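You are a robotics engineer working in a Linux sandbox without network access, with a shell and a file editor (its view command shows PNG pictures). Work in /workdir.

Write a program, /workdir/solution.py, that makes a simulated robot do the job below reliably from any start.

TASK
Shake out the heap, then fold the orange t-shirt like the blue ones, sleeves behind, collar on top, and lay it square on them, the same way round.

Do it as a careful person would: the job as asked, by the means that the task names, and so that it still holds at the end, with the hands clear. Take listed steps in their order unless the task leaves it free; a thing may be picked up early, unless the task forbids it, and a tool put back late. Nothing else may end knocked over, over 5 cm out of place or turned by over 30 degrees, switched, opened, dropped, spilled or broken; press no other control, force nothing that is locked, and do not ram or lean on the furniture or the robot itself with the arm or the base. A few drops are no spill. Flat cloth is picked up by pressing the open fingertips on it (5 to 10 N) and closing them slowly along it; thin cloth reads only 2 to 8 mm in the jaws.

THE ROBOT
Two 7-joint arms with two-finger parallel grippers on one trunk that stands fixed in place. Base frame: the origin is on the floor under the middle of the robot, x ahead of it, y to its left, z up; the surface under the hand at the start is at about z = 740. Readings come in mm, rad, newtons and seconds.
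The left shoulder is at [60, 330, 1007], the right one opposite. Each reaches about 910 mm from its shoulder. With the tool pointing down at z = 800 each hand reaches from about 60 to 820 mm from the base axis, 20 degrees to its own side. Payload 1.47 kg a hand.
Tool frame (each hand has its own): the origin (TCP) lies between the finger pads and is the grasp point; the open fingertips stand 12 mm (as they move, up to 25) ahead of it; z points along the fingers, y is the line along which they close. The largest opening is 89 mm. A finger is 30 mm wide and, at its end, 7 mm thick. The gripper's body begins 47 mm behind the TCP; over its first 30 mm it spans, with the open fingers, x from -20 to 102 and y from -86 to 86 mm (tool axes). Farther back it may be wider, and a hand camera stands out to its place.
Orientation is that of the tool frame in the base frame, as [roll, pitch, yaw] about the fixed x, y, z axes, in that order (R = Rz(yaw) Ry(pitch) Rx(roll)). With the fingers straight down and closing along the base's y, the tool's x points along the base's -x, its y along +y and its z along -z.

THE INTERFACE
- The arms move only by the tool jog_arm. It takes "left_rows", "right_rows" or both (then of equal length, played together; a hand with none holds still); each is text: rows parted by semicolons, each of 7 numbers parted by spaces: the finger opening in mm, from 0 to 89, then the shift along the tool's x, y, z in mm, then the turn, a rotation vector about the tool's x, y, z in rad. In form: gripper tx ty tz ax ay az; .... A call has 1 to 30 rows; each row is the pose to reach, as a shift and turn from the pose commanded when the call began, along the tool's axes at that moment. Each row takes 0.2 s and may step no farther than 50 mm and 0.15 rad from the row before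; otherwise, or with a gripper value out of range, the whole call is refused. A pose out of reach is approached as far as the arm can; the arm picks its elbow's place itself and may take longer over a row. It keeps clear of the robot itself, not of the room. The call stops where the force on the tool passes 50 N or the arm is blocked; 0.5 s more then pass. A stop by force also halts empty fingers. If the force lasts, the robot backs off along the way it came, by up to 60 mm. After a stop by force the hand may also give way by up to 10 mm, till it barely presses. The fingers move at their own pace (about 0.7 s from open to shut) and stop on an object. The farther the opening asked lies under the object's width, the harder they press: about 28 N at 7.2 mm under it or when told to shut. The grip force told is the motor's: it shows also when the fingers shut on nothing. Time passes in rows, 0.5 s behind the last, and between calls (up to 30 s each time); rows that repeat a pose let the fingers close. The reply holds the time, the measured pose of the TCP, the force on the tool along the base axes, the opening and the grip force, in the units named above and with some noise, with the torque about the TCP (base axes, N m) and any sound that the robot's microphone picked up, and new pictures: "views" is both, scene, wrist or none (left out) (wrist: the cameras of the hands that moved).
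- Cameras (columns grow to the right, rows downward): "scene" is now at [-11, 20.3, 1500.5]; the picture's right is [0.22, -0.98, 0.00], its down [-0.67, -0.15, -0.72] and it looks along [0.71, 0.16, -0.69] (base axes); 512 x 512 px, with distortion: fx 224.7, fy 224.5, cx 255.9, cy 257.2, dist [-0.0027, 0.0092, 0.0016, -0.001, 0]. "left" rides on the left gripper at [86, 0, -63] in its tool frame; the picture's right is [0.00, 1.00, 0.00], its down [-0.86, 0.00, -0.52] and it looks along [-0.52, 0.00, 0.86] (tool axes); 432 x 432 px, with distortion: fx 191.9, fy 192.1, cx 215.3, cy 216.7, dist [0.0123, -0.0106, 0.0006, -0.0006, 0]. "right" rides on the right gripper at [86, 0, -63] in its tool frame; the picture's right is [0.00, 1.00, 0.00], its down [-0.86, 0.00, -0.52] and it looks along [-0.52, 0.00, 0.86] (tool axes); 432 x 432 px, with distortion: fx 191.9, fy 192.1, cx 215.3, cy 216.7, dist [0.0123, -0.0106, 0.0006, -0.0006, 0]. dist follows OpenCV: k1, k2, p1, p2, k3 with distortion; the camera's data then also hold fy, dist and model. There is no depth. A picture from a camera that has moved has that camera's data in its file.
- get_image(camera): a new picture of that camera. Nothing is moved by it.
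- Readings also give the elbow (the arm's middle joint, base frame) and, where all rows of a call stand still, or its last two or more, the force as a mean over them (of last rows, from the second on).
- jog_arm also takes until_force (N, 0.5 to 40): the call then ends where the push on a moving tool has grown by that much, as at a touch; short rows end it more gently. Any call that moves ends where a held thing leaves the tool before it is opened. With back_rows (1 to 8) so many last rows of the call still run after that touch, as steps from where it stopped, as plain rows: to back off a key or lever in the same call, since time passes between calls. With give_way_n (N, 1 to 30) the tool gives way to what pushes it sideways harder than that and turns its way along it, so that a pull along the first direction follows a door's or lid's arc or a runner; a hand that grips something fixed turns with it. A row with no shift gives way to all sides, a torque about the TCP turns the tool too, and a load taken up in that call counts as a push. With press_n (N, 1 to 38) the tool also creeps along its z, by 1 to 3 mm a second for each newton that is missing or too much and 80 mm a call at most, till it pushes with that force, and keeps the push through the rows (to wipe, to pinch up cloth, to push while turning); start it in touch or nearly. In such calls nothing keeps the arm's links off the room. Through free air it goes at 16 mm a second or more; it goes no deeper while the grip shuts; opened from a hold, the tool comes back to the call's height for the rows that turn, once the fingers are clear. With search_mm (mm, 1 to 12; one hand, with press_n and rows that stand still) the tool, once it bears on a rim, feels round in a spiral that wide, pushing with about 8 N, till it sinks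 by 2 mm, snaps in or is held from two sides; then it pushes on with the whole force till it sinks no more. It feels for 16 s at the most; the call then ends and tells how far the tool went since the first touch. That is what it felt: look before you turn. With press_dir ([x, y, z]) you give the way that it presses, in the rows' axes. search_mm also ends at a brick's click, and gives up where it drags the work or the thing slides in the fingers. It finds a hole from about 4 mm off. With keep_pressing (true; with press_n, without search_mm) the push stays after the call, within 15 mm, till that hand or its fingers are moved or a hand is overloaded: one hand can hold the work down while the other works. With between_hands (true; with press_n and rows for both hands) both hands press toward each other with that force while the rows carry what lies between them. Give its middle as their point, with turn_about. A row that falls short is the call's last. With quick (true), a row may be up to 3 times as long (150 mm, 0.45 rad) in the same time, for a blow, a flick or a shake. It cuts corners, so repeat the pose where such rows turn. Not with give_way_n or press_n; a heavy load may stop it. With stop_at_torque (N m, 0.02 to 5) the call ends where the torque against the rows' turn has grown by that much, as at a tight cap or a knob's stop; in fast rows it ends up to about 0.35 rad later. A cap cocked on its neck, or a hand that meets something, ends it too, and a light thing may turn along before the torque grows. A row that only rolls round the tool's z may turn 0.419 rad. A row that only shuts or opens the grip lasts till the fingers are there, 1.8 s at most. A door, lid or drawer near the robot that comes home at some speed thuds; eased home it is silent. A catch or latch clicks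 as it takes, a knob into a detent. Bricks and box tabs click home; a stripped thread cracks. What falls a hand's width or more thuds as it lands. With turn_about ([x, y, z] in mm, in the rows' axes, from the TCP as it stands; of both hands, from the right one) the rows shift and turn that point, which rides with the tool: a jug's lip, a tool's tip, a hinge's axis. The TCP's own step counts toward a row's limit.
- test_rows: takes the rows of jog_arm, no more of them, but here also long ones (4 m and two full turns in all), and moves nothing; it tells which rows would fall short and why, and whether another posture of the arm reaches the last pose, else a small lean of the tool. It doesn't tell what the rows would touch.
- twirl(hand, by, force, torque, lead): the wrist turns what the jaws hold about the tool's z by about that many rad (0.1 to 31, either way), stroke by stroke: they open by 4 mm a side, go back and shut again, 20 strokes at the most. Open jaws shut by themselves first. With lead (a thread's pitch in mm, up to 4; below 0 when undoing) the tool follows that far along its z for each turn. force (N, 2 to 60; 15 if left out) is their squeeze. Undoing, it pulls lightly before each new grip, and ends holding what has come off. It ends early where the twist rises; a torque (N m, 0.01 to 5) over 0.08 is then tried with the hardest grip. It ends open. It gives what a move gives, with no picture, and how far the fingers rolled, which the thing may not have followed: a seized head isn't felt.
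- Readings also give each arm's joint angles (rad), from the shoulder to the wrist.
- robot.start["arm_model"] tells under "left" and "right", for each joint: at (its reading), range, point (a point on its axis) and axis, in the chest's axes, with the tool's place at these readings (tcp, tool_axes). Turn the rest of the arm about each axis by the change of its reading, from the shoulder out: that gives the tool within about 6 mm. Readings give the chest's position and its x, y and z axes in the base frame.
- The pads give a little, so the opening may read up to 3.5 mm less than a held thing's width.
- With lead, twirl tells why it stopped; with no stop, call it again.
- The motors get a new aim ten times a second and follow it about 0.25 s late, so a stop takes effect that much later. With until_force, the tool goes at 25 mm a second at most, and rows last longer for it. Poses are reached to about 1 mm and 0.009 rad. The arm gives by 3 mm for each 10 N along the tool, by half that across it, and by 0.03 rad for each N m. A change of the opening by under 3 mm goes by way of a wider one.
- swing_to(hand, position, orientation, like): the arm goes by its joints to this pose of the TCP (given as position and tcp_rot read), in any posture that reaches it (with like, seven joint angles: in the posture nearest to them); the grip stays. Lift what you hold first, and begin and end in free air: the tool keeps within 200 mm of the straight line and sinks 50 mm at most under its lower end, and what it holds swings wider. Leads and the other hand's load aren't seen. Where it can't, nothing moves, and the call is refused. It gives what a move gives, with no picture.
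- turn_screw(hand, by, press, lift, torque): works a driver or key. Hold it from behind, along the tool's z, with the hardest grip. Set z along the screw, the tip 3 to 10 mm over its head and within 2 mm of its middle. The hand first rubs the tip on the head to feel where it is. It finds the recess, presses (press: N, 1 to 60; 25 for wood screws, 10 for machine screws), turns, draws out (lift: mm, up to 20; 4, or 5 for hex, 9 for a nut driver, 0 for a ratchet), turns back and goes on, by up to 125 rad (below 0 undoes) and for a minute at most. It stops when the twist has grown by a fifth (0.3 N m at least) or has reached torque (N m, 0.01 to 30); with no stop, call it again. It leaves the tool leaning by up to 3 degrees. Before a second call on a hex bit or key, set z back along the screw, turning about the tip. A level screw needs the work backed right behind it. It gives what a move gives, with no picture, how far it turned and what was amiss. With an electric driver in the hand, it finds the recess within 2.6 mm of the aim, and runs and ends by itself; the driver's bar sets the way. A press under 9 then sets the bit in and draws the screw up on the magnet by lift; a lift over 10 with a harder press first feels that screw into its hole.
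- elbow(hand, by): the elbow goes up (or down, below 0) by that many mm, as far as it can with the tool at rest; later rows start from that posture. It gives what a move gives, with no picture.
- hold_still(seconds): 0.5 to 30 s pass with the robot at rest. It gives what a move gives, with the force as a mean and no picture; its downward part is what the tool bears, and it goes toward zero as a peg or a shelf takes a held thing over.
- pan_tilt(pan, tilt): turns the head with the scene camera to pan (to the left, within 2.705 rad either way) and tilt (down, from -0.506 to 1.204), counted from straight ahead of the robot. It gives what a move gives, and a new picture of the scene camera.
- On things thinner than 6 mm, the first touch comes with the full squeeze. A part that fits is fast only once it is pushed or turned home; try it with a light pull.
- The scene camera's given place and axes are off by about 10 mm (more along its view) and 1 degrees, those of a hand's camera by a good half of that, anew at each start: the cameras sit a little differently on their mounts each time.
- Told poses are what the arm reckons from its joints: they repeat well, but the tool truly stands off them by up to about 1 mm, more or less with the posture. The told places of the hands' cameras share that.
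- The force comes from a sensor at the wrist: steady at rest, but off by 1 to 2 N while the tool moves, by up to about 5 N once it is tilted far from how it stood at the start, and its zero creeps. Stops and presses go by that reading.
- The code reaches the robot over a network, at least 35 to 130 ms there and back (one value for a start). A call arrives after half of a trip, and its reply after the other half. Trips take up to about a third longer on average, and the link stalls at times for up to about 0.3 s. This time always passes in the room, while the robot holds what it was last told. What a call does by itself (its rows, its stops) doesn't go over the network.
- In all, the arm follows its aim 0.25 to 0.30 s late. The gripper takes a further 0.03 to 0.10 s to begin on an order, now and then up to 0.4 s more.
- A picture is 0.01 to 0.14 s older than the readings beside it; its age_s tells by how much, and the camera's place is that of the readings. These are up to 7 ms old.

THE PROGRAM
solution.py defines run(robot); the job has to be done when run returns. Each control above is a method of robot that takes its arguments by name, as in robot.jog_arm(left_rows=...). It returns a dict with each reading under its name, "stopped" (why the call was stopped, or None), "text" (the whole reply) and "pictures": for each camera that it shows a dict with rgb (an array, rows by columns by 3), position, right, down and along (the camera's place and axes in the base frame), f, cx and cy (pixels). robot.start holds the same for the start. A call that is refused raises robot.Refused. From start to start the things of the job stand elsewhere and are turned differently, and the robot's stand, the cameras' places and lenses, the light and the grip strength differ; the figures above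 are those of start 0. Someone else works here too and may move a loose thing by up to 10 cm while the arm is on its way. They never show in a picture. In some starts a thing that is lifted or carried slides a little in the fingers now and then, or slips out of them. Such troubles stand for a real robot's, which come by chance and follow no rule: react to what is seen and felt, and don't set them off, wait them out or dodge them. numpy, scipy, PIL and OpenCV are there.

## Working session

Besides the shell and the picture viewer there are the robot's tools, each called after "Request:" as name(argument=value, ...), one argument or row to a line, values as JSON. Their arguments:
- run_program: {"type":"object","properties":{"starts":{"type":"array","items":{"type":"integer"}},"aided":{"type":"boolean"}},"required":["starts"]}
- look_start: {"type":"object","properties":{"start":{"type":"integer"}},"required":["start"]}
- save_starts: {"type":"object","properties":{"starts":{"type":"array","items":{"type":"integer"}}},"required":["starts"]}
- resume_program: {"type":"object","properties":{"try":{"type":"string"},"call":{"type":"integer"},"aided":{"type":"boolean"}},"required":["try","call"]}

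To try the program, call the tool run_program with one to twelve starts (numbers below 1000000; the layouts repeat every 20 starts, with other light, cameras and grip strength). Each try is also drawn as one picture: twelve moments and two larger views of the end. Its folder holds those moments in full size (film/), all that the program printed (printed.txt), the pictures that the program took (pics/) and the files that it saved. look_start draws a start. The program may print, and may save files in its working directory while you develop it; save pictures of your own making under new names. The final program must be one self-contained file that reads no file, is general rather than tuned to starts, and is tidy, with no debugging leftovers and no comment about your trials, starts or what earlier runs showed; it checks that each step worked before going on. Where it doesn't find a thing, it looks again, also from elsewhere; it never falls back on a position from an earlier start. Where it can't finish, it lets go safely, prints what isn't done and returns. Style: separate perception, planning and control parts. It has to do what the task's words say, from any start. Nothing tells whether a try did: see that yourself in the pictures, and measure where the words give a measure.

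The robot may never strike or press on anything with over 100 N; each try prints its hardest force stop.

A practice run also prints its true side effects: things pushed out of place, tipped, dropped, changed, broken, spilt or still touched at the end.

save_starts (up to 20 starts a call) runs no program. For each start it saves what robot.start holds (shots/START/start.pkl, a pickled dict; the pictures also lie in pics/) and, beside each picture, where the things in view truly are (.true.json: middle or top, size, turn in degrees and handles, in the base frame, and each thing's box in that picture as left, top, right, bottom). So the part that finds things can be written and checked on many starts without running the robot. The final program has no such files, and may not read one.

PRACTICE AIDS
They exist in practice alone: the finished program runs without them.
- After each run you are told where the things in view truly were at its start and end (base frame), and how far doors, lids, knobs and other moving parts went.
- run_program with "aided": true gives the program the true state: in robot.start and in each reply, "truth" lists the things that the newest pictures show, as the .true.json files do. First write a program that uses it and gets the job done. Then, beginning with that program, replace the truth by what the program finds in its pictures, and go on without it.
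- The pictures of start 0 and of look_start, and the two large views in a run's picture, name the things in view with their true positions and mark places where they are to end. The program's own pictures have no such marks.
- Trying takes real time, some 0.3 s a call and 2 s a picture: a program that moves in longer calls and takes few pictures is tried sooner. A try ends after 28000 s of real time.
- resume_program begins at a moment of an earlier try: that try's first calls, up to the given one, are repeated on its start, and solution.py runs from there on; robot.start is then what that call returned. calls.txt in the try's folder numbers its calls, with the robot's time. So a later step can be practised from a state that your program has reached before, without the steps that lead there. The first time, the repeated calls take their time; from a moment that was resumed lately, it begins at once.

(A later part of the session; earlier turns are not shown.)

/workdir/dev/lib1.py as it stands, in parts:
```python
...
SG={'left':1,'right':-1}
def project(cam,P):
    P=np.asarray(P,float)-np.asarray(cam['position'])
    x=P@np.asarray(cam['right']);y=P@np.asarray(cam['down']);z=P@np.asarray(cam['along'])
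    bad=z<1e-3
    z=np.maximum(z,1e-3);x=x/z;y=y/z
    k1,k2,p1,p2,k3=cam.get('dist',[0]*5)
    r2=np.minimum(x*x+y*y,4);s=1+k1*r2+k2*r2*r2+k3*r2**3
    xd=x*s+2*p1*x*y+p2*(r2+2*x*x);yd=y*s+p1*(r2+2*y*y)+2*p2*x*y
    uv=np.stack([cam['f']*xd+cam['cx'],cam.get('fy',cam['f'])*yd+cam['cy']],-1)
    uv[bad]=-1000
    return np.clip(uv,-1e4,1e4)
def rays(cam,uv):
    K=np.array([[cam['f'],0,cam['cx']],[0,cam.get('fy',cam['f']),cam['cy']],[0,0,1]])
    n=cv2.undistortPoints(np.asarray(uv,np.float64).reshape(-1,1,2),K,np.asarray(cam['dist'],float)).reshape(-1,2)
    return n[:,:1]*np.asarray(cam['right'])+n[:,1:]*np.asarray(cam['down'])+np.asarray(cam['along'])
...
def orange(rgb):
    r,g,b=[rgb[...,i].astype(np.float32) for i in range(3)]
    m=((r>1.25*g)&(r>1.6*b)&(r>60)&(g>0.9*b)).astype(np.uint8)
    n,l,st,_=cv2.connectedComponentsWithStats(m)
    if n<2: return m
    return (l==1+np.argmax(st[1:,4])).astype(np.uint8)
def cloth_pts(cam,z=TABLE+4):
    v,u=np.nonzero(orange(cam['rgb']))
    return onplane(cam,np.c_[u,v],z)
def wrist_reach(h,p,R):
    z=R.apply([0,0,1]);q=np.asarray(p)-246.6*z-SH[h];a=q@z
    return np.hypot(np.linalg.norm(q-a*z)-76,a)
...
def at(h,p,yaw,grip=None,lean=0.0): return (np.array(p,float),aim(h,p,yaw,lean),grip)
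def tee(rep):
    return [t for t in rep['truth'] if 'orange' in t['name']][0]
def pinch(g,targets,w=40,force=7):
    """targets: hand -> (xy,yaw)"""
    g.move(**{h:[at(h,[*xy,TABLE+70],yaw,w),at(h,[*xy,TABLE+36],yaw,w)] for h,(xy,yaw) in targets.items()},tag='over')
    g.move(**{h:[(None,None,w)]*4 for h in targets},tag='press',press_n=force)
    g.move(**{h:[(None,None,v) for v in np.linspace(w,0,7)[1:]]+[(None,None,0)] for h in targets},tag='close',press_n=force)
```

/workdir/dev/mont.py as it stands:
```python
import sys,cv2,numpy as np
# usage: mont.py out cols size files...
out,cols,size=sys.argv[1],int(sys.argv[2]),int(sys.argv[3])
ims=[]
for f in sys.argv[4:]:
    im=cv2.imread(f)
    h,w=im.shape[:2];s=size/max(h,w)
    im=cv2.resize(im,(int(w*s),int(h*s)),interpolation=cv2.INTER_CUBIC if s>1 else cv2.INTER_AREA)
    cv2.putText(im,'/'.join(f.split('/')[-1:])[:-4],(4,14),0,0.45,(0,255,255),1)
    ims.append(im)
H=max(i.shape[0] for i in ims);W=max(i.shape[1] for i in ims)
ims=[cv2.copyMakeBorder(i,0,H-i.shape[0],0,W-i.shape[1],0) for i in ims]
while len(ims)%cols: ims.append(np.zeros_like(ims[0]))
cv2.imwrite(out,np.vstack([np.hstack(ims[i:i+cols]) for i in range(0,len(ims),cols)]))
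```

Request:
run_program(
  starts=[0,1,8],
  aided=true,
)

```text
start 0: the program ran to its end; ended at 41 s after 24 calls; force stops 0; side effects: tee is still touched; picture: runs/003_start0/film.png
truly, at the start (base frame, mm): orange club t-shirt middle [505.0, 71.0, 777.0], its own corners (two of the hem, then the upper outer ends) [[517.0, 3.0, 742.0], [487.0, 48.0, 742.0], [495.0, 181.0, 741.0], [568.0, 57.0, 745.0]], the middle of its top edge [512.0, 107.0, 797.0], 16% lying open; folded club t-shirt middle [642.0, -403.0, 771.0], turned -92.0 degrees; folded club t-shirt middle [648.0, -403.0, 750.0], turned -93.0 degrees
truly, at the end (base frame, mm): orange club t-shirt middle [527.0, 312.0, 977.0], its own corners (two of the hem, then the upper outer ends) [[513.0, 262.0, 742.0], [536.0, 298.0, 868.0], [519.0, 362.0, 1124.0], [531.0, 380.0, 857.0]], the middle of its top edge [526.0, 318.0, 1118.0], 8% lying open; folded club t-shirt middle [642.0, -403.0, 771.0], turned -92.0 degrees; folded club t-shirt middle [648.0, -403.0, 750.0], turned -93.0 degrees
 pinch0 [{'name': 'orange club t-shirt', 'centre': [483.0, -7.0, 955.0], 'corners': [[399.0, -67.0, 877.0], [529.0, -63.0, 968.0], [525.0, 57.0, 961.0], [458.0, 72.0, 941.0]], 'top_z': 1076.0, 'own_corners': [[453.0, -7.0, 802.0], [498.0, 0.0, 839.0], [485.0, 70.0, 943.0], [529.0, 17.0, 794.0]], 'lies_open': 0.1, 'neck': [496.0, 32.0, 1046.0]}]
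[ 182.0s sim 23.7] lift stop=None l:[430, 330, 1101] w40.6 F[-0.5, -0.1, -0.2] r:[481, -59, 1370] w0.0 F[-0.2, 0.2, 0.0]
hang1 [[451.0, -10.0, 741.0], [507.0, 3.0, 750.0], [453.0, 95.0, 743.0], [532.0, 14.0, 746.0]] [485.0, 69.0, 781.0] 0.16
len 629.0
[ 188.9s sim 28.6] lay stop=None l:[479, 130, 920] w40.6 F[-0.5, -0.3, 0.0] r:[480, -300, 1148] w0.0 F[-0.1, -0.3, -0.1]
lay1 [[451.0, -10.0, 741.0], [507.0, 3.0, 750.0], [453.0, 95.0, 743.0], [532.0, 14.0, 746.0]] [485.0, 69.0, 781.0] 0.16
[ 192.1s] pic left layw1 [{'name': 'orange club t-shirt', 'centre': [478.0, 9.0, 774.0], 'corners': [[407.0, -81.0, 745.0], [478.0, -100.0, 747.0], [555.0, 49.0, 756.0], [450.0, 116.0, 745.0]], 'top_z': 842.0, 'own_corners': [[451.0, -10.0, 741.0], [507.0, 3.0, 750.0], [453.0, 95.0, 743.0], [532.0, 14.0, 746.0]], 'lies_open': 0.16, 'neck': [485.0, 69.0, 781.0]}]
tip [456.77647655 108.40128094 744.        ] [ 0.07687951 -0.99704039]
[ 198.5s sim 30.5] over stop=None l:[459, 84, 776] w40.6 F[-0.3, 0.1, 0.5] r:[480, -299, 1148] w0.0 F[-0.1, -0.3, -0.2]
[ 211.3s sim 31.9] press stop=None l:[459, 84, 770] w40.6 F[-0.9, 0.8, 5.0] r:[480, -299, 1148] w0.0 F[-0.1, -0.2, -0.2]
[ 242.9s sim 35.0] close stop=None l:[460, 83, 770] w8.6 F[0.2, 0.3, 7.4] r:[480, -299, 1148] w0.0 F[0.1, -0.1, -0.2]
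[ 245.7s] pic left pinch1 [{'name': 'orange club t-shirt', 'centre': [477.0, 8.0, 769.0], 'corners': [[402.0, -76.0, 743.0], [471.0, -107.0, 747.0], [547.0, 57.0, 760.0], [450.0, 114.0, 750.0]], 'top_z': 841.0, 'own_corners': [[450.0, -16.0, 741.0], [507.0, 3.0, 750.0], [459.0, 101.0, 744.0], [531.0, 14.0, 746.0]], 'lies_open': 0.15, 'neck': [474.0, 55.0, 749.0]}]
[ 273.9s sim 37.9] both stop=None l:[519, 282, 1148] w8.6 F[-0.7, 0.0, -0.6] r:[520, -285, 1150] w0.0 F[0.1, -0.2, 0.0]
two0 [[520.0, 217.0, 742.0], [535.0, 228.0, 867.0], [517.0, 300.0, 1122.0], [537.0, 309.0, 853.0]] [525.0, 256.0, 1115.0] 0.08
[ 297.3s sim 41.3] stretch stop=None l:[520, 345, 1150] w8.6 F[-0.3, 0.1, -0.8] r:[520, -344, 1150] w0.0 F[0.0, -0.2, -0.3]
two1 [[513.0, 262.0, 742.0], [537.0, 299.0, 868.0], [519.0, 362.0, 1124.0], [531.0, 381.0, 858.0]] [526.0, 318.0, 1118.0] 0.08

start 1: the program ran to its end; ended at 35 s after 24 calls; force stops 0; side effects: tee is still touched; picture: runs/003_start1/film.png
truly, at the start (base frame, mm): orange club t-shirt middle [504.0, 93.0, 775.0], its own corners (two of the hem, then the upper outer ends) [[423.0, 98.0, 742.0], [499.0, 116.0, 741.0], [521.0, -5.0, 741.0], [443.0, 166.0, 744.0]], the middle of its top edge [595.0, 40.0, 741.0], 17% lying open; folded club t-shirt middle [623.0, -328.0, 771.0], turned -70.0 degrees; folded club t-shirt middle [630.0, -321.0, 750.0], turned -72.0 degrees
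truly, at the end (base frame, mm): orange club t-shirt middle [524.0, 31.0, 1008.0], its own corners (two of the hem, then the upper outer ends) [[506.0, -8.0, 889.0], [508.0, 25.0, 988.0], [567.0, 59.0, 912.0], [465.0, -22.0, 873.0]], the middle of its top edge [564.0, 87.0, 940.0], 12% lying open
top_z': 1093.0, 'own_corners': [[444.0, -37.0, 896.0], [475.0, 4.0, 965.0], [525.0, -76.0, 892.0], [423.0, -23.0, 801.0]], 'lies_open': 0.11, 'neck': [534.0, -17.0, 864.0]}]
[ 234.4s sim 22.0] lift stop=None l:[480, -12, 1081] w50.0 F[0.1, 0.1, -0.1] r:[474, -155, 898] w0.0 F[0.0, 0.0, 0.1]
hang1 [[443.0, -67.0, 748.0], [487.0, -1.0, 767.0], [520.0, -90.0, 741.0], [412.0, -28.0, 745.0]] [542.0, -13.0, 741.0] 0.18
len 156.5
[ 241.4s sim 23.2] lay stop=None l:[480, 8, 1058] w40.0 F[-0.2, 0.2, 0.0] r:[474, -152, 897] w0.0 F[-0.1, 0.0, 0.2]
lay1 [[443.0, -67.0, 748.0], [487.0, -1.0, 767.0], [520.0, -90.0, 741.0], [412.0, -28.0, 745.0]] [542.0, -13.0, 741.0] 0.18
[ 244.6s] pic left layw1 [{'name': 'orange club t-shirt', 'centre': [506.0, 7.0, 767.0], 'corners': [[402.0, -65.0, 757.0], [517.0, -110.0, 746.0], [591.0, 77.0, 753.0], [459.0, 83.0, 746.0]], 'top_z': 827.0, 'own_corners': [[443.0, -67.0, 748.0], [487.0, -1.0, 767.0], [520.0, -90.0, 741.0], [412.0, -28.0, 745.0]], 'lies_open': 0.18, 'neck': [542.0, -13.0, 741.0]}]
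tip [528.84353775 133.75943452 744.        ] [-0.08190091 -0.99664048]
[ 250.7s sim 25.9] over stop=None l:[527, 108, 776] w40.4 F[0.2, 0.1, -0.1] r:[474, -152, 897] w0.0 F[-0.2, -0.1, 0.1]
[ 261.9s sim 27.4] press stop=None l:[527, 108, 766] w40.4 F[-0.6, 0.3, 3.1] r:[474, -152, 897] w0.0 F[-0.2, 0.0, 0.0]
[ 283.4s sim 30.5] close stop=None l:[529, 108, 766] w3.2 F[1.1, 0.8, 6.5] r:[474, -152, 897] w0.0 F[-0.1, 0.1, 0.1]
[ 286.0s] pic left pinch1 [{'name': 'orange club t-shirt', 'centre': [506.0, 8.0, 766.0], 'corners': [[402.0, -65.0, 758.0], [517.0, -110.0, 746.0], [597.0, 41.0, 760.0], [459.0, 83.0, 746.0]], 'top_z': 824.0, 'own_corners': [[443.0, -67.0, 748.0], [487.0, -1.0, 767.0], [520.0, -90.0, 741.0], [412.0, -28.0, 745.0]], 'lies_open': 0.18, 'neck': [542.0, -12.0, 741.0]}]
[ 306.2s sim 33.2] both stop=None l:[526, 68, 1133] w2.8 F[12.9, 31.2, -22.4] r:[525, -64, 1173] w0.0 F[-12.4, -30.5, 21.5]
two0 [[502.0, -20.0, 893.0], [507.0, 19.0, 991.0], [566.0, 52.0, 912.0], [457.0, -34.0, 879.0]] [564.0, 80.0, 940.0] 0.12
[ 315.6s sim 34.5] stretch stop=stopped in row 3 (right hand): the force on the tool changed by as much as was asked (hand on the other arm); the commanded pose now lies on the row's line, as far along as the tool got l:[525, 71, 1134] w2.8 F[0.4, 0.7, -0.7] r:[523, -63, 1172] w0.0 F[-0.4, 0.1, -0.8]
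two1 [[505.0, -13.0, 890.0], [508.0, 23.0, 988.0], [568.0, 58.0, 912.0], [464.0, -26.0, 874.0]] [564.0, 86.0, 940.0] 0.12

start 8: the program ran to its end; ended at 35 s after 24 calls; force stops 1, the hardest at 58 N; side effects: tee is still touched; picture: runs/003_start8/film.png
truly, at the start (base frame, mm): orange club t-shirt middle [486.0, 73.0, 775.0], its own corners (two of the hem, then the upper outer ends) [[567.0, 69.0, 742.0], [491.0, 50.0, 741.0], [469.0, 171.0, 741.0], [547.0, 0.0, 744.0]], the middle of its top edge [395.0, 126.0, 741.0], 17% lying open; folded club t-shirt middle [496.0, -298.0, 771.0], turned -104.0 degrees; folded club t-shirt middle [503.0, -303.0, 750.0], turned -105.0 degrees
truly, at the end (base frame, mm): orange club t-shirt middle [542.0, 35.0, 984.0], its own corners (two of the hem, then the upper outer ends) [[533.0, 73.0, 933.0], [555.0, 13.0, 999.0], [509.0, 69.0, 864.0], [597.0, 80.0, 826.0]], the middle of its top edge [524.0, -32.0, 858.0], 11% lying open
z': 1084.0, 'own_corners': [[523.0, 15.0, 888.0], [483.0, -28.0, 957.0], [462.0, 69.0, 883.0], [547.0, -9.0, 793.0]], 'lies_open': 0.11, 'neck': [438.0, -1.0, 857.0]}]
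[ 207.2s sim 19.7] lift stop=None l:[480, -12, 1072] w49.7 F[0.1, -0.1, -0.1] r:[470, -158, 906] w0.0 F[0.2, 0.2, 0.0]
hang1 [[537.0, 10.0, 746.0], [495.0, -23.0, 760.0], [473.0, 73.0, 741.0], [557.0, -8.0, 743.0]] [425.0, -11.0, 742.0] 0.16
len 165.10000000000002
[ 214.7s sim 21.1] lay stop=None l:[480, 11, 1046] w39.7 F[0.0, 0.1, 0.1] r:[471, -152, 906] w0.0 F[0.3, 0.1, -0.2]
lay1 [[537.0, 10.0, 746.0], [495.0, -23.0, 760.0], [473.0, 73.0, 741.0], [557.0, -8.0, 743.0]] [425.0, -11.0, 742.0] 0.16
[ 218.0s] pic left layw1 [{'name': 'orange club t-shirt', 'centre': [490.0, 11.0, 771.0], 'corners': [[401.0, 44.0, 741.0], [493.0, -110.0, 747.0], [580.0, 27.0, 749.0], [468.0, 122.0, 766.0]], 'top_z': 850.0, 'own_corners': [[537.0, 10.0, 746.0], [495.0, -23.0, 760.0], [473.0, 73.0, 741.0], [557.0, -8.0, 743.0]], 'lies_open': 0.16, 'neck': [425.0, -11.0, 742.0]}]
tip [483.18352516 132.19456202 744.        ] [ 0.06970274 -0.99756781]
[ 225.4s sim 23.2] over stop=None l:[484, 107, 776] w39.7 F[0.4, 0.2, 1.8] r:[471, -151, 906] w0.0 F[0.3, 0.1, -0.1]
[ 237.4s sim 24.6] press stop=None l:[485, 106, 774] w40.0 F[-0.3, 0.3, 5.3] r:[471, -152, 906] w0.0 F[0.3, -0.1, 0.0]
[ 311.5s sim 31.8] close stop=None l:[486, 106, 775] w8.1 F[0.2, 0.2, 6.7] r:[471, -152, 906] w0.0 F[0.0, -0.2, -0.1]
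[ 313.6s] pic left pinch1 [{'name': 'orange club t-shirt', 'centre': [491.0, 17.0, 768.0], 'corners': [[400.0, 45.0, 742.0], [494.0, -109.0, 748.0], [581.0, 32.0, 746.0], [481.0, 127.0, 747.0]], 'top_z': 837.0, 'own_corners': [[538.0, 10.0, 746.0], [497.0, -22.0, 768.0], [479.0, 67.0, 741.0], [557.0, -8.0, 744.0]], 'lies_open': 0.16, 'neck': [425.0, -12.0, 741.0]}]
[ 332.5s sim 34.3] both stop=None l:[535, 75, 1130] w6.8 F[-2.6, 40.2, -24.6] r:[533, -62, 1168] w0.0 F[4.1, -40.1, 23.2]
two0 [[538.0, 67.0, 936.0], [555.0, 13.0, 1000.0], [490.0, 87.0, 867.0], [605.0, 74.0, 828.0]] [515.0, -29.0, 861.0] 0.12
[ 337.9s sim 35.0] stretch stop=stopped in row 1 (left hand): the force on the tool passed its limit at 58 N (the readings are from after the stop) (hand on the other arm); the commanded pose is now the measured one l:[534, 72, 1129] w6.8 F[-0.2, -0.2, -2.0] r:[531, -56, 1170] w0.0 F[-0.1, -0.4, -1.0]
two1 [[536.0, 69.0, 932.0], [553.0, 10.0, 1000.0], [507.0, 71.0, 863.0], [593.0, 76.0, 824.0]] [523.0, -35.0, 859.0] 0.11
```

```bash
cd /workdir; for s in 0 1; do grep -v ' pic ' runs/003_start$s/printed.txt | head -14| cut -c1-200; done; ls runs/003_start0/pics | grep png; R=runs/003_start0/pics; python3 dev/mont.py pics/m.png 4 480 $(ls $R/*.png | sed -n 5,12p)
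```

```text
[   1.4s sim 1.2] pan stop=None l:[418, 197, 1083] w88.9 F[0.0, 0.0, -0.1] r:[585, -274, 1008] w88.9 F[0.0, -0.2, -0.1]
[   8.5s sim 4.9] down stop=None l:[506, 71, 796] w60.1 F[-0.4, -0.1, 2.1] r:[420, -300, 1000] w40.2 F[0.0, 0.0, -0.2]
[  59.9s sim 10.2] lift stop=None l:[479, 60, 1298] w10.5 F[-0.2, 0.0, -1.3] r:[420, -300, 1000] w40.2 F[0.0, 0.1, -0.2]
hang0 [[455.0, 47.0, 1029.0], [498.0, 47.0, 1066.0], [497.0, 133.0, 1166.0], [534.0, 66.0, 1026.0]] [497.0, 102.0, 1271.0] 0.11
len 272.0
[  86.8s sim 12.6] lay stop=None l:[482, -12, 1072] w10.5 F[-0.6, -0.1, -0.6] r:[470, -158, 934] w40.2 F[0.0, -0.2, -0.5]
lay0 [[450.0, -15.0, 802.0], [495.0, -6.0, 838.0], [486.0, 69.0, 943.0], [530.0, 12.0, 795.0]] [496.0, 32.0, 1046.0] 0.11
tip [ 419.57303921 -177.66168291  744.        ] [-0.20365832  0.97904203]
[ 106.0s sim 13.7] over stop=None l:[482, -13, 1072] w10.5 F[-0.3, -0.1, -0.6] r:[468, -158, 930] w40.2 F[0.2, -0.1, -0.1]
[ 120.8s sim 15.2] press stop=None l:[482, -13, 1072] w10.5 F[-0.4, 0.1, -0.7] r:[468, -158, 918] w40.2 F[0.3, -0.2, -0.1]
[ 153.0s sim 18.4] close stop=None l:[482, -13, 1072] w10.5 F[-0.6, -0.1, -1.0] r:[468, -158, 896] w0.0 F[0.2, 0.0, -0.1]
[ 182.0s sim 23.7] lift stop=None l:[430, 330, 1101] w40.6 F[-0.5, -0.1, -0.2] r:[481, -59, 1370] w0.0 F[-0.2, 0.2, 0.0]
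hang1 [[451.0, -10.0, 741.0], [507.0, 3.0, 750.0], [453.0, 95.0, 743.0], [532.0, 14.0, 746.0]] [485.0, 69.0, 781.0] 0.16
len 629.0
[   1.5s sim 1.4] pan stop=None l:[571, 225, 995] w88.8 F[0.1, -0.1, 0.0] r:[403, -227, 1063] w88.8 F[-0.1, -0.1, 0.1]
[   9.2s sim 5.1] down stop=None l:[504, 92, 796] w60.0 F[0.1, 0.1, 1.9] r:[419, -300, 1000] w39.6 F[0.0, 0.0, -0.1]
[  88.2s sim 11.4] lift stop=None l:[478, 62, 1299] w12.4 F[-0.1, 0.2, -0.7] r:[419, -300, 1000] w39.6 F[0.0, -0.1, 0.1]
hang0 [[460.0, 20.0, 1118.0], [488.0, 66.0, 1184.0], [523.0, -33.0, 1122.0], [432.0, 37.0, 1017.0]] [541.0, 45.0, 1085.0] 0.11
len 282.29999999999995
[ 130.7s sim 14.0] lay stop=None l:[480, -12, 1081] w12.4 F[0.0, 0.2, -0.6] r:[470, -158, 933] w39.6 F[-0.1, -0.3, 0.0]
lay0 [[448.0, -39.0, 898.0], [476.0, 5.0, 966.0], [530.0, -73.0, 894.0], [425.0, -22.0, 802.0]] [534.0, -17.0, 865.0] 0.11
tip [598.82475675 -92.41936008 744.        ] [-0.49511848  0.86882547]
[ 154.0s sim 15.3] over stop=None l:[480, -12, 1081] w12.4 F[0.0, 0.5, -0.5] r:[470, -158, 933] w39.6 F[-0.2, -0.2, -0.1]
[ 174.9s sim 16.8] press stop=None l:[480, -12, 1081] w12.4 F[-0.1, 0.1, -0.9] r:[470, -158, 922] w39.6 F[0.0, 0.0, 0.1]
[ 213.3s sim 20.1] close stop=None l:[480, -12, 1081] w12.4 F[-0.2, 0.2, -0.5] r:[470, -158, 901] w0.0 F[-0.2, 0.0, 0.1]
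[ 234.4s sim 22.0] lift stop=None l:[480, -12, 1081] w50.0 F[0.1, 0.1, -0.1] r:[474, -155, 898] w0.0 F[0.0, 0.0, 0.1]
hang1 [[443.0, -67.0, 748.0], [487.0, -1.0, 767.0], [520.0, -90.0, 741.0], [412.0, -28.0, 745.0]] [542.0, -13.0, 741.0] 0.18
len 156.5
000_left.png
000_right.png
000_scene.png
001_scene.png
005_scene.png
007_scene.png
008_right.png
013_right.png
016_scene.png
018_scene.png
019_left.png
024_left.png
026_scene.png
028_scene.png
```

View /workdir/pics/m.png

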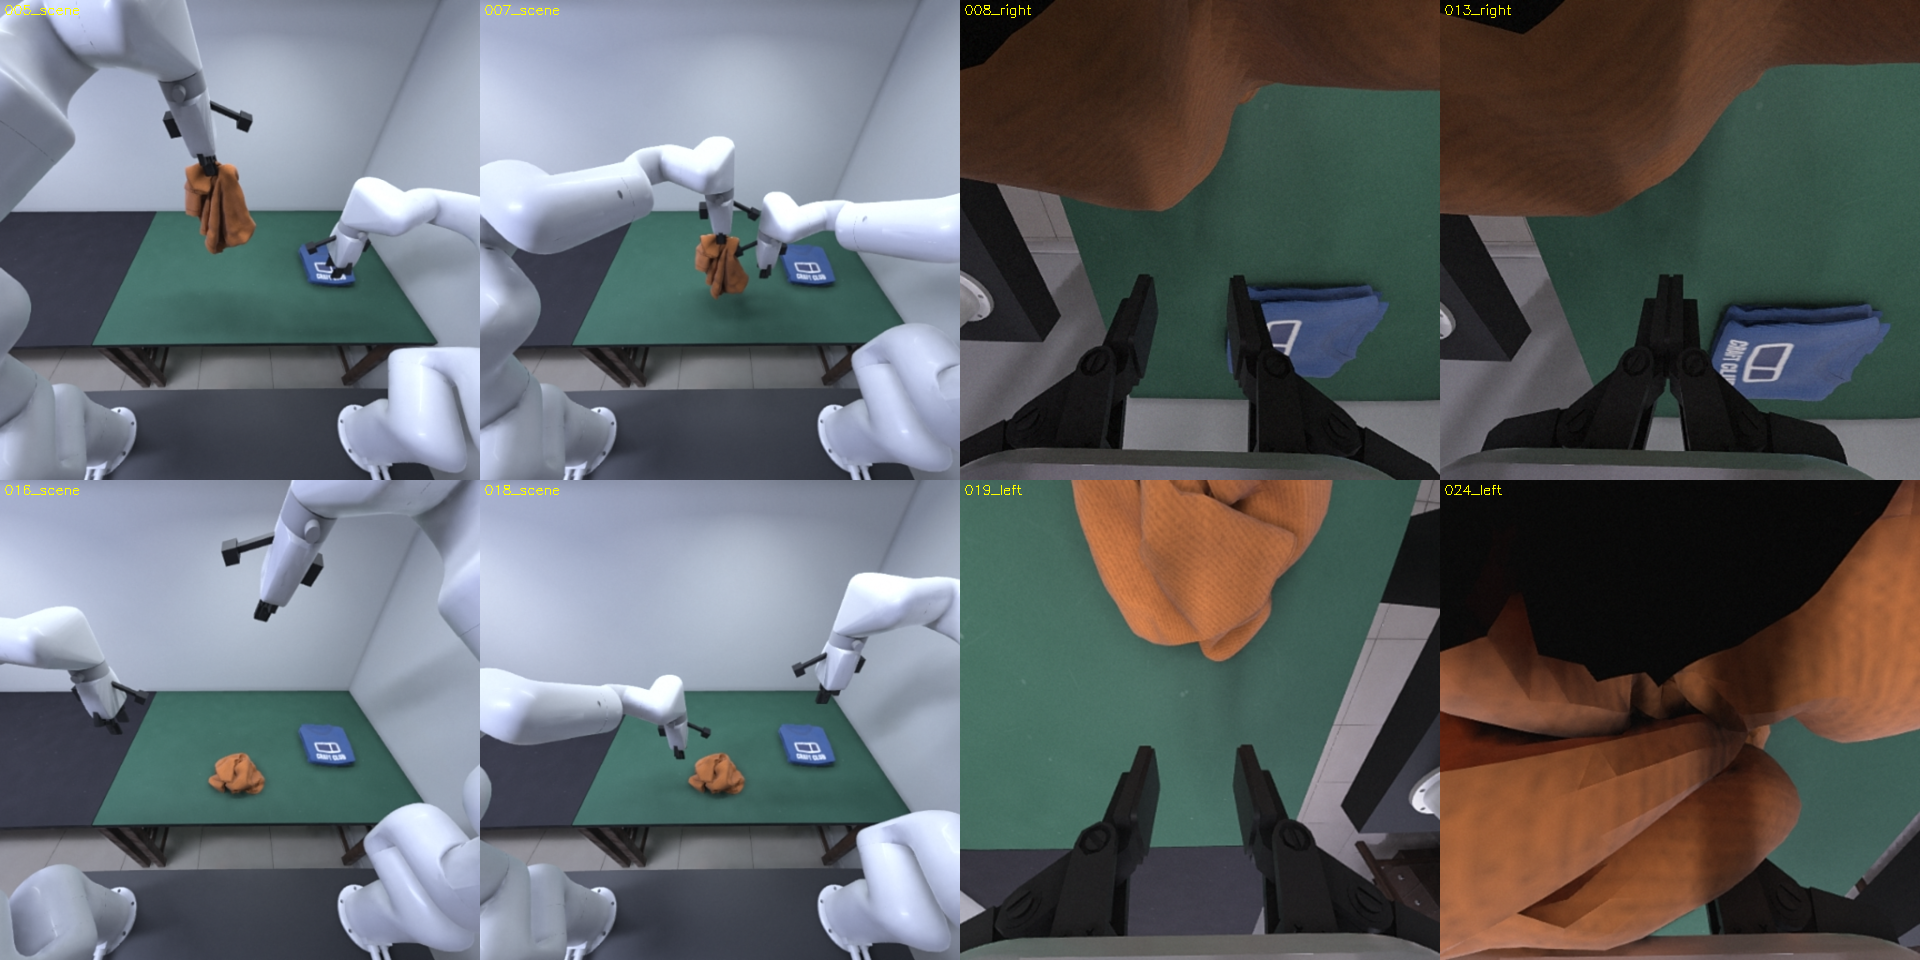

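```bash
cd /workdir; cat > dev/lib0.py <<'E'
import time, pickle, os
import numpy as np, cv2
from scipy.spatial.transform import Rotation as Rot

HANDS=('left','right')
TABLE=740.
SH={'left':np.array([60,330,1007.]),'right':np.array([60,-330,1007.])}
SG={'left':1,'right':-1}
OTHER={'left':'right','right':'left'}
FLIP=Rot.from_matrix(np.diag([-1.,1,-1]))
def wrist_reach(h,p,z):
    q=np.asarray(p)-246.6*z-SH[h];a=q@z
    return np.hypot(np.linalg.norm(q-a*z)-76,a)
def tool_rot(h,s,lim=625):
    """s=[x,y,z,yaw,tx,ty]; (tx,ty) way and size of the fingers' lean; more lean is added as reach needs"""
    R0=Rot.from_rotvec([s[5],-s[4],0])*Rot.from_euler('z',s[3])*FLIP
    z0=R0.apply([0,0,-1.])*-1
    if wrist_reach(h,s[:3],z0)<lim: return R0
    d=s[:2]-SH[h][:2];d=d/np.linalg.norm(d);ax=np.array([d[1],-d[0],0])
    lo,hi=0,1.7
    for _ in range(14):
        a=(lo+hi)/2
        z=z0*np.cos(a)+np.cross(ax,z0)*np.sin(a)+ax*(ax@z0)*(1-np.cos(a))
        if wrist_reach(h,s[:3],z)<lim: hi=a
        else: lo=a
    return Rot.from_rotvec(hi*ax)*R0
def W(p=None,yaw=None,grip=None,lean=None): return dict(p=p,yaw=yaw,grip=grip,lean=lean)
STD=('time_s','left_','right_','chest','head','left joints','right joints')
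class Rig:
    def __init__(s,robot):
        s.r=robot; s.last=robot.start; s.grip={h:(float(round(s.last[h+'_width'])) if s.last[h+'_width']>20 else 0.0) for h in HANDS}
        s.t0=time.time(); s.st={}; s.R={}
        for h in HANDS: s.resync(h)
    def resync(s,h):
        R=s.rot(h); z=R.apply([0,0,1.]); a=np.arccos(np.clip(-z[2],-1,1)); t=z[:2]/max(np.linalg.norm(z[:2]),1e-9)*a
        x=(Rot.from_rotvec([t[1],-t[0],0]).inv()*R).apply([-1.,0,0]); yaw=np.arctan2(x[1],x[0])
        ref=s.st[h][3] if h in s.st else SG[h]*(s.last[h+'_joint angles'][6]+2.6)
        yaw+=2*np.pi*np.round((ref-yaw)/2/np.pi)
        s.st[h]=np.r_[s.pos(h),yaw,t]; s.R[h]=R
    def pos(s,h): return np.array(s.last[h+'_position'],float)
    def rot(s,h): return Rot.from_euler('xyz',s.last[h+'_tcp_rot'])
    def width(s,h): return s.last[h+'_width']
    def note(s,rep,tag=''):
        s.last={**s.last,**rep}
        l=s.last
        print(f"[{time.time()-s.t0:6.1f}s sim {l['time_s']:.1f}] {tag}",*[f"{h[0]}:{np.round(l[h+'_position']).astype(int).tolist()} w{l[h+'_width']} F{l[h+'_ft_force']}" for h in HANDS],*[x for x in rep['text'].split('\n') if not x.startswith(STD) and not x.startswith('truth')],flush=True)
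        return rep
    def move(s,left=None,right=None,step=45.,turn=0.14,tag='',views=None,**kw):
        ways={h:w for h,w in (('left',left),('right',right)) if w}
        n=max(len(w) for w in ways.values())
        cur={h:s.st[h].copy() for h in ways}; grip={h:s.grip[h] for h in ways}
        path={h:[] for h in ways}
        if kw.get('quick') and turn==0.14: turn=0.4
        for i in range(n):
            st=step[i] if isinstance(step,(list,tuple)) else step
            tg={};cost=np.zeros(12);u=np.linspace(0,1,13)
            for h,w in ways.items():
                q=w[min(i,len(w)-1)];t=cur[h].copy()
                if q['p'] is not None: t[:3]=q['p'];t[4:]=0
                if q['yaw'] is not None: t[3]=q['yaw']
                if q['lean'] is not None: t[4:]=q['lean']
                if q['grip'] is not None: grip[h]=q['grip']
                tg[h]=t
                Rs=Rot.concatenate([tool_rot(h,cur[h]+(t-cur[h])*v) for v in u])
                cost=np.maximum(cost,np.maximum(np.linalg.norm(t[:3]-cur[h][:3])/12/st,(Rs[:-1].inv()*Rs[1:]).magnitude()/turn*1.02))
            c=np.r_[0,np.cumsum(cost+1e-9)];k=max(1,int(np.ceil(c[-1]-1e-4)))
            for v in np.interp(np.arange(1,k+1)/k*c[-1],c,u):
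                for h in ways:
                    q=cur[h]+(tg[h]-cur[h])*v;path[h].append((q,tool_rot(h,q),grip[h]))
            cur=tg
        m=len(next(iter(path.values())))
        for a in range(0,m,30):
            args={}
            for h in ways:
                p0,R0=s.st[h][:3],s.R[h]
                args[h+'_rows']='; '.join(' '.join(f'{v:.4f}' for v in [g,*R0.inv().apply(q[:3]-p0),*(R0.inv()*R).as_rotvec()]) for q,R,g in path[h][a:a+30])
            if views and a+30>=m: args['views']=views
            rep=s.note(s.r.jog_arm(**args,**kw),tag)
            short=False
            for h in ways:
                q,R,g=path[h][a:a+30][-1]; s.st[h]=q.copy(); s.R[h]=R; s.grip[h]=g
                if (R.inv()*s.rot(h)).magnitude()>0.04: s.resync(h); short=True
                elif 'press_n' in kw: s.st[h][:3]=s.pos(h)+R.apply([0,0,1])*0.3*abs(s.last[h+'_ft_force'][2])
                elif np.linalg.norm(q[:3]-s.pos(h))>6 or rep['stopped']: s.st[h][:3]=s.pos(h); short=True
            if short or rep['stopped']: print('SHORT'); break
        return rep
    def pic(s,cam,name=None):
        rep=s.r.get_image(camera=cam)
        p=rep['pictures'][cam]
        t=[t for t in rep.get('truth',[]) if 'orange' in t['name']]
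        s.tee=t[0] if t else None
        if name: pickle.dump(dict(p,truth=rep.get('truth'),state={k:v for k,v in s.last.items() if k not in('pictures','text')}),open(name+'.pkl','wb'))
        print('pic',cam,name,*([s.tee['own_corners'],s.tee['neck'],s.tee['lies_open']] if t else []))
        return p
E
python3 - <<'E'
s=open('/workdir/dev/lib1.py').read()
a=s.index('def project');b=s.index('def wrist_reach')
s=s[a:b]+'''
def tee(rep):
    return [t for t in rep['truth'] if 'orange' in t['name']][0]
def yaw_for(h,ang):
    """yaw near the middle of the range whose closing line has direction ang"""
    y=ang-np.pi/2; mid=SG[h]*(np.pi+0.3)
    return y+np.pi*np.round((mid-y)/np.pi)
def pinch(g,targets,w=40,force=7):
    g.move(**{h:[W([*xy,TABLE+90],yaw,w),W([*xy,TABLE+32],yaw,w)] for h,(xy,yaw) in targets.items()},tag='over')
    g.move(**{h:[W(grip=w)]*3+[W(grip=v) for v in np.linspace(w,0,5)[1:]] for h in targets},tag='close',press_n=force)
def hang_len(cam,top):
    v,u=np.nonzero(orange(cam['rgb']));d=rays(cam,np.c_[u,v]);c=np.asarray(cam['position'])
    n=np.r_[top[:2]-c[:2],0];P=c+d*(((top-c)@n)/(d@n))[:,None]
    return top[2]-np.percentile(P[:,2],0.3)
'''
open('/workdir/dev/lib1.py','w').write(s)
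E
cat > dev/e3.py <<'E'
def run(robot):
    g=Rig(robot)
    g.note(robot.pan_tilt(pan=0.0,tilt=0.75),'pan')
    Y={'left':np.pi,'right':-np.pi}
    g.move(left=[W([520,100,1000],Y['left'],40,lean=[0.3,0])],right=[W([450,-330,1000],Y['right'],40)],tag='roll',quick=True,step=100)
    w=g.pic('left','heap');P=cloth_pts(w,TABLE+15);c=P.mean(0)
    r=np.hypot(*(P-c)[:,:2].T);tip=P[np.argsort(-r)[:10]].mean(0);d=(c-tip)[:2];d/=np.linalg.norm(d)
    xy=tip[:2]+d*22;print('first',xy)
    pinch(g,{'left':(xy,yaw_for('left',np.arctan2(d[1],d[0])+np.pi/2))})
    g.move(left=[W([*xy,900]),W([500,60,1350],Y['left'])],tag='lift',quick=True,step=80)
    a,b='left','right'
    for k in range(2):
        H=g.pos(a)
        g.move(**{a:[W(H+[0,0,-90]),W(H),W(H+[0,0,-90]),W(H)]+[W(H)]*3},quick=True,step=100,tag='shake')
        p=g.pic('scene',f'hang{k}')
        L=hang_len(p,g.pos(a)); print('len',L,[H[2]-q[2] for q in g.tee['own_corners']])
        s=SG[a]
        g.move(**{a:[W([500,s*20,TABLE+L-10]),W([500,s*160,TABLE+L-130]),W([500,s*330,max(TABLE+L-260,TABLE+120)])]},step=45,tag='lay')
        g.move(**{b:[W([500,-s*30,920],Y[b],40,lean=[0.3,0])]},quick=True,step=90,tag='look')
        p=g.pic('scene',f'lay{k}')
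        w=g.pic(b,f'layw{k}')
        P=cloth_pts(w);P=P[np.hypot(P[:,0]-500,P[:,1])<300]
        tip=P[np.argsort(s*P[:,1])[:20]].mean(0)
        near=P[np.hypot(*(P[:,:2]-tip[:2]).T)<50].mean(0); d=(near-tip)[:2]; d/=np.linalg.norm(d)
        print('tip',tip,d)
        xy=tip[:2]+d*22
        pinch(g,{b:(xy,Y[b])})
        g.pic(b,f'pinch{k}')
        if k==0:
            g.move(**{a:[W(grip=50),W(grip=50),W([430,s*360,1100],Y[a],40),W([430,s*360,1100],Y[a],40)],b:[W([*xy,800]),W([*xy,850]),W([500,-s*60,1050]),W([500,-s*60,1400])]},tag='lift',quick=True,step=80)
            a,b=b,a
    D=L-70
    g.move(**{h:[W([520,SG[h]*D/2,1180],Y[h])] for h in HANDS},tag='both')
    g.pic('scene','two0')
    g.move(**{h:[W([520,SG[h]*(D/2+70),1180],Y[h])] for h in HANDS},until_force=4,step=5,tag='stretch')
    g.pic('scene','two1')
    D=g.pos('left')[1]-g.pos('right')[1]-20
    g.move(**{h:[W([380,SG[h]*D/2+100,1130]),W([400,SG[h]*D/2+100,1000]),W([640,SG[h]*D/2+100,830])] for h in HANDS},tag='lay2')
    g.pic('scene','two2')
E
cat dev/lib0.py dev/lib1.py dev/e3.py > solution.py
cat > dev/fake.py <<'E'
import pickle,sys,numpy as np,os
from scipy.spatial.transform import Rotation as Rot
class Fake:
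    """kinematic stand-in that only checks the rows' form"""
    class Refused(Exception): pass
    def __init__(s,i=0):
        s.start=pickle.load(open(f'/workdir/shots/{i}/start.pkl','rb'))
        import json
        s.start['truth']=json.load(open(f'/workdir/shots/{i}/pics/000_scene.true.json'))['things']
        s.s=dict(s.start)
    def rep(s): return dict(s.s,text='',stopped=None)
    def pan_tilt(s,**k): return s.rep()
    def hold_still(s,**k): return s.rep()
    def get_image(s,camera): return s.rep()
    def jog_arm(s,**k):
        f=3 if k.get('quick') else 1
        for h in('left','right'):
            if h+'_rows' not in k: continue
            rows=np.array([[float(v) for v in r.split()] for r in k[h+'_rows'].split(';')]);assert len(rows)<=30
            pp=np.zeros(3);pr=Rot.identity()
            for r in rows:
                R=Rot.from_rotvec(r[4:]);assert np.linalg.norm(r[1:4]-pp)<=50*f,('step',r);assert (pr.inv()*R).magnitude()<=0.15*f,('turn',(pr.inv()*R).magnitude());assert 0<=r[0]<=89
                pp=r[1:4];pr=R
            R0=Rot.from_euler('xyz',s.s[h+'_tcp_rot'])
            s.s[h+'_position']=list(np.array(s.s[h+'_position'])+R0.apply(pp));s.s[h+'_tcp_rot']=list((R0*pr).as_euler('xyz'));s.s[h+'_width']=max(rows[-1,0],4)
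        s.s['time_s']+=len(rows)*.2+.6
        return s.rep()
if __name__=='__main__':
    sys.path.insert(0,'/workdir');os.makedirs('/tmp/f',exist_ok=True);os.chdir('/tmp/f')
    import solution;solution.run(Fake())
E
python3 dev/fake.py | cut -c1-150 | tail -32
```

```text
[   0.0s sim 4.4] over l:[605, -2, 772] w40.0 F[0.0, 0.0, 0.0] r:[450, -330, 1000] w40.0 F[0.0, 0.0, 0.0] 
[   0.0s sim 6.4] close l:[605, -2, 772] w4 F[0.0, 0.0, 0.0] r:[450, -330, 1000] w40.0 F[0.0, 0.0, 0.0] 
[   0.0s sim 8.6] lift l:[500, 60, 1350] w4 F[0.0, 0.0, 0.0] r:[450, -330, 1000] w40.0 F[0.0, 0.0, 0.0] 
[   0.1s sim 10.6] shake l:[500, 60, 1350] w4 F[0.0, 0.0, 0.0] r:[450, -330, 1000] w40.0 F[0.0, 0.0, 0.0] 
pic scene hang0 [[517.0, 3.0, 742.0], [487.0, 48.0, 742.0], [495.0, 181.0, 741.0], [568.0, 57.0, 745.0]] [512.0, 107.0, 797.0] 0.16
len 797.8787992884913 [np.float64(607.9908207976725), np.float64(607.9908207976725), np.float64(608.9908207976725), np.float64(604.9908207976725)]
[   0.1s sim 14.2] lay l:[500, 330, 1278] w4 F[0.0, 0.0, 0.0] r:[450, -330, 1000] w40.0 F[0.0, 0.0, 0.0] 
[   0.1s sim 15.6] look l:[500, 330, 1278] w4 F[0.0, 0.0, 0.0] r:[500, -30, 920] w40.0 F[0.0, 0.0, 0.0] 
pic scene lay0 [[517.0, 3.0, 742.0], [487.0, 48.0, 742.0], [495.0, 181.0, 741.0], [568.0, 57.0, 745.0]] [512.0, 107.0, 797.0] 0.16
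pic right layw0 [[517.0, 3.0, 742.0], [487.0, 48.0, 742.0], [495.0, 181.0, 741.0], [568.0, 57.0, 745.0]] [512.0, 107.0, 797.0] 0.16
tip [522.06949618 -17.78354682 744.        ] [-0.11906993  0.99288587]
[   0.1s sim 17.2] over l:[500, 330, 1278] w4 F[0.0, 0.0, 0.0] r:[519, 4, 772] w40.0 F[0.0, 0.0, 0.0] 
[   0.1s sim 19.2] close l:[500, 330, 1278] w4 F[0.0, 0.0, 0.0] r:[519, 4, 772] w4 F[0.0, 0.0, 0.0] 
pic right pinch0 [[517.0, 3.0, 742.0], [487.0, 48.0, 742.0], [495.0, 181.0, 741.0], [568.0, 57.0, 745.0]] [512.0, 107.0, 797.0] 0.16
[   0.1s sim 21.8] lift l:[430, 360, 1100] w40.0 F[0.0, 0.0, 0.0] r:[500, -60, 1400] w4 F[0.0, 0.0, 0.0] 
[   0.2s sim 23.8] shake l:[430, 360, 1100] w40.0 F[0.0, 0.0, 0.0] r:[500, -60, 1400] w4 F[0.0, 0.0, 0.0] 
pic scene hang1 [[517.0, 3.0, 742.0], [487.0, 48.0, 742.0], [495.0, 181.0, 741.0], [568.0, 57.0, 745.0]] [512.0, 107.0, 797.0] 0.16
len 906.7624161484446 [np.float64(658.0012434331584), np.float64(658.0012434331584), np.float64(659.0012434331584), np.float64(655.0012434331584)]
[   0.2s sim 27.8] lay l:[430, 360, 1100] w40.0 F[0.0, 0.0, 0.0] r:[500, -330, 1387] w4 F[0.0, 0.0, 0.0] 
[   0.2s sim 29.4] look l:[500, 30, 920] w40.0 F[0.0, 0.0, 0.0] r:[500, -330, 1387] w4 F[0.0, 0.0, 0.0] 
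pic scene lay1 [[517.0, 3.0, 742.0], [487.0, 48.0, 742.0], [495.0, 181.0, 741.0], [568.0, 57.0, 745.0]] [512.0, 107.0, 797.0] 0.16
pic left layw1 [[517.0, 3.0, 742.0], [487.0, 48.0, 742.0], [495.0, 181.0, 741.0], [568.0, 57.0, 745.0]] [512.0, 107.0, 797.0] 0.16
tip [474.69280518 184.75254977 744.        ] [-0.11034683 -0.99389314]
[   0.2s sim 31.2] over l:[472, 163, 772] w40.0 F[0.0, 0.0, 0.0] r:[500, -330, 1387] w4 F[0.0, 0.0, 0.0] 
[   0.2s sim 33.2] close l:[472, 163, 772] w4 F[0.0, 0.0, 0.0] r:[500, -330, 1387] w4 F[0.0, 0.0, 0.0] 
pic left pinch1 [[517.0, 3.0, 742.0], [487.0, 48.0, 742.0], [495.0, 181.0, 741.0], [568.0, 57.0, 745.0]] [512.0, 107.0, 797.0] 0.16
[   0.2s sim 36.0] both l:[520, 418, 1180] w4 F[0.0, 0.0, 0.0] r:[520, -418, 1180] w4 F[0.0, 0.0, 0.0] 
pic scene two0 [[517.0, 3.0, 742.0], [487.0, 48.0, 742.0], [495.0, 181.0, 741.0], [568.0, 57.0, 745.0]] [512.0, 107.0, 797.0] 0.16
[   0.2s sim 39.4] stretch l:[520, 488, 1180] w4 F[0.0, 0.0, 0.0] r:[520, -488, 1180] w4 F[0.0, 0.0, 0.0] 
pic scene two1 [[517.0, 3.0, 742.0], [487.0, 48.0, 742.0], [495.0, 181.0, 741.0], [568.0, 57.0, 745.0]] [512.0, 107.0, 797.0] 0.16
[   0.2s sim 43.0] lay2 l:[640, 578, 830] w4 F[0.0, 0.0, 0.0] r:[640, -378, 830] w4 F[0.0, 0.0, 0.0] 
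pic scene two2 [[517.0, 3.0, 742.0], [487.0, 48.0, 742.0], [495.0, 181.0, 741.0], [568.0, 57.0, 745.0]] [512.0, 107.0, 797.0] 0.16
```

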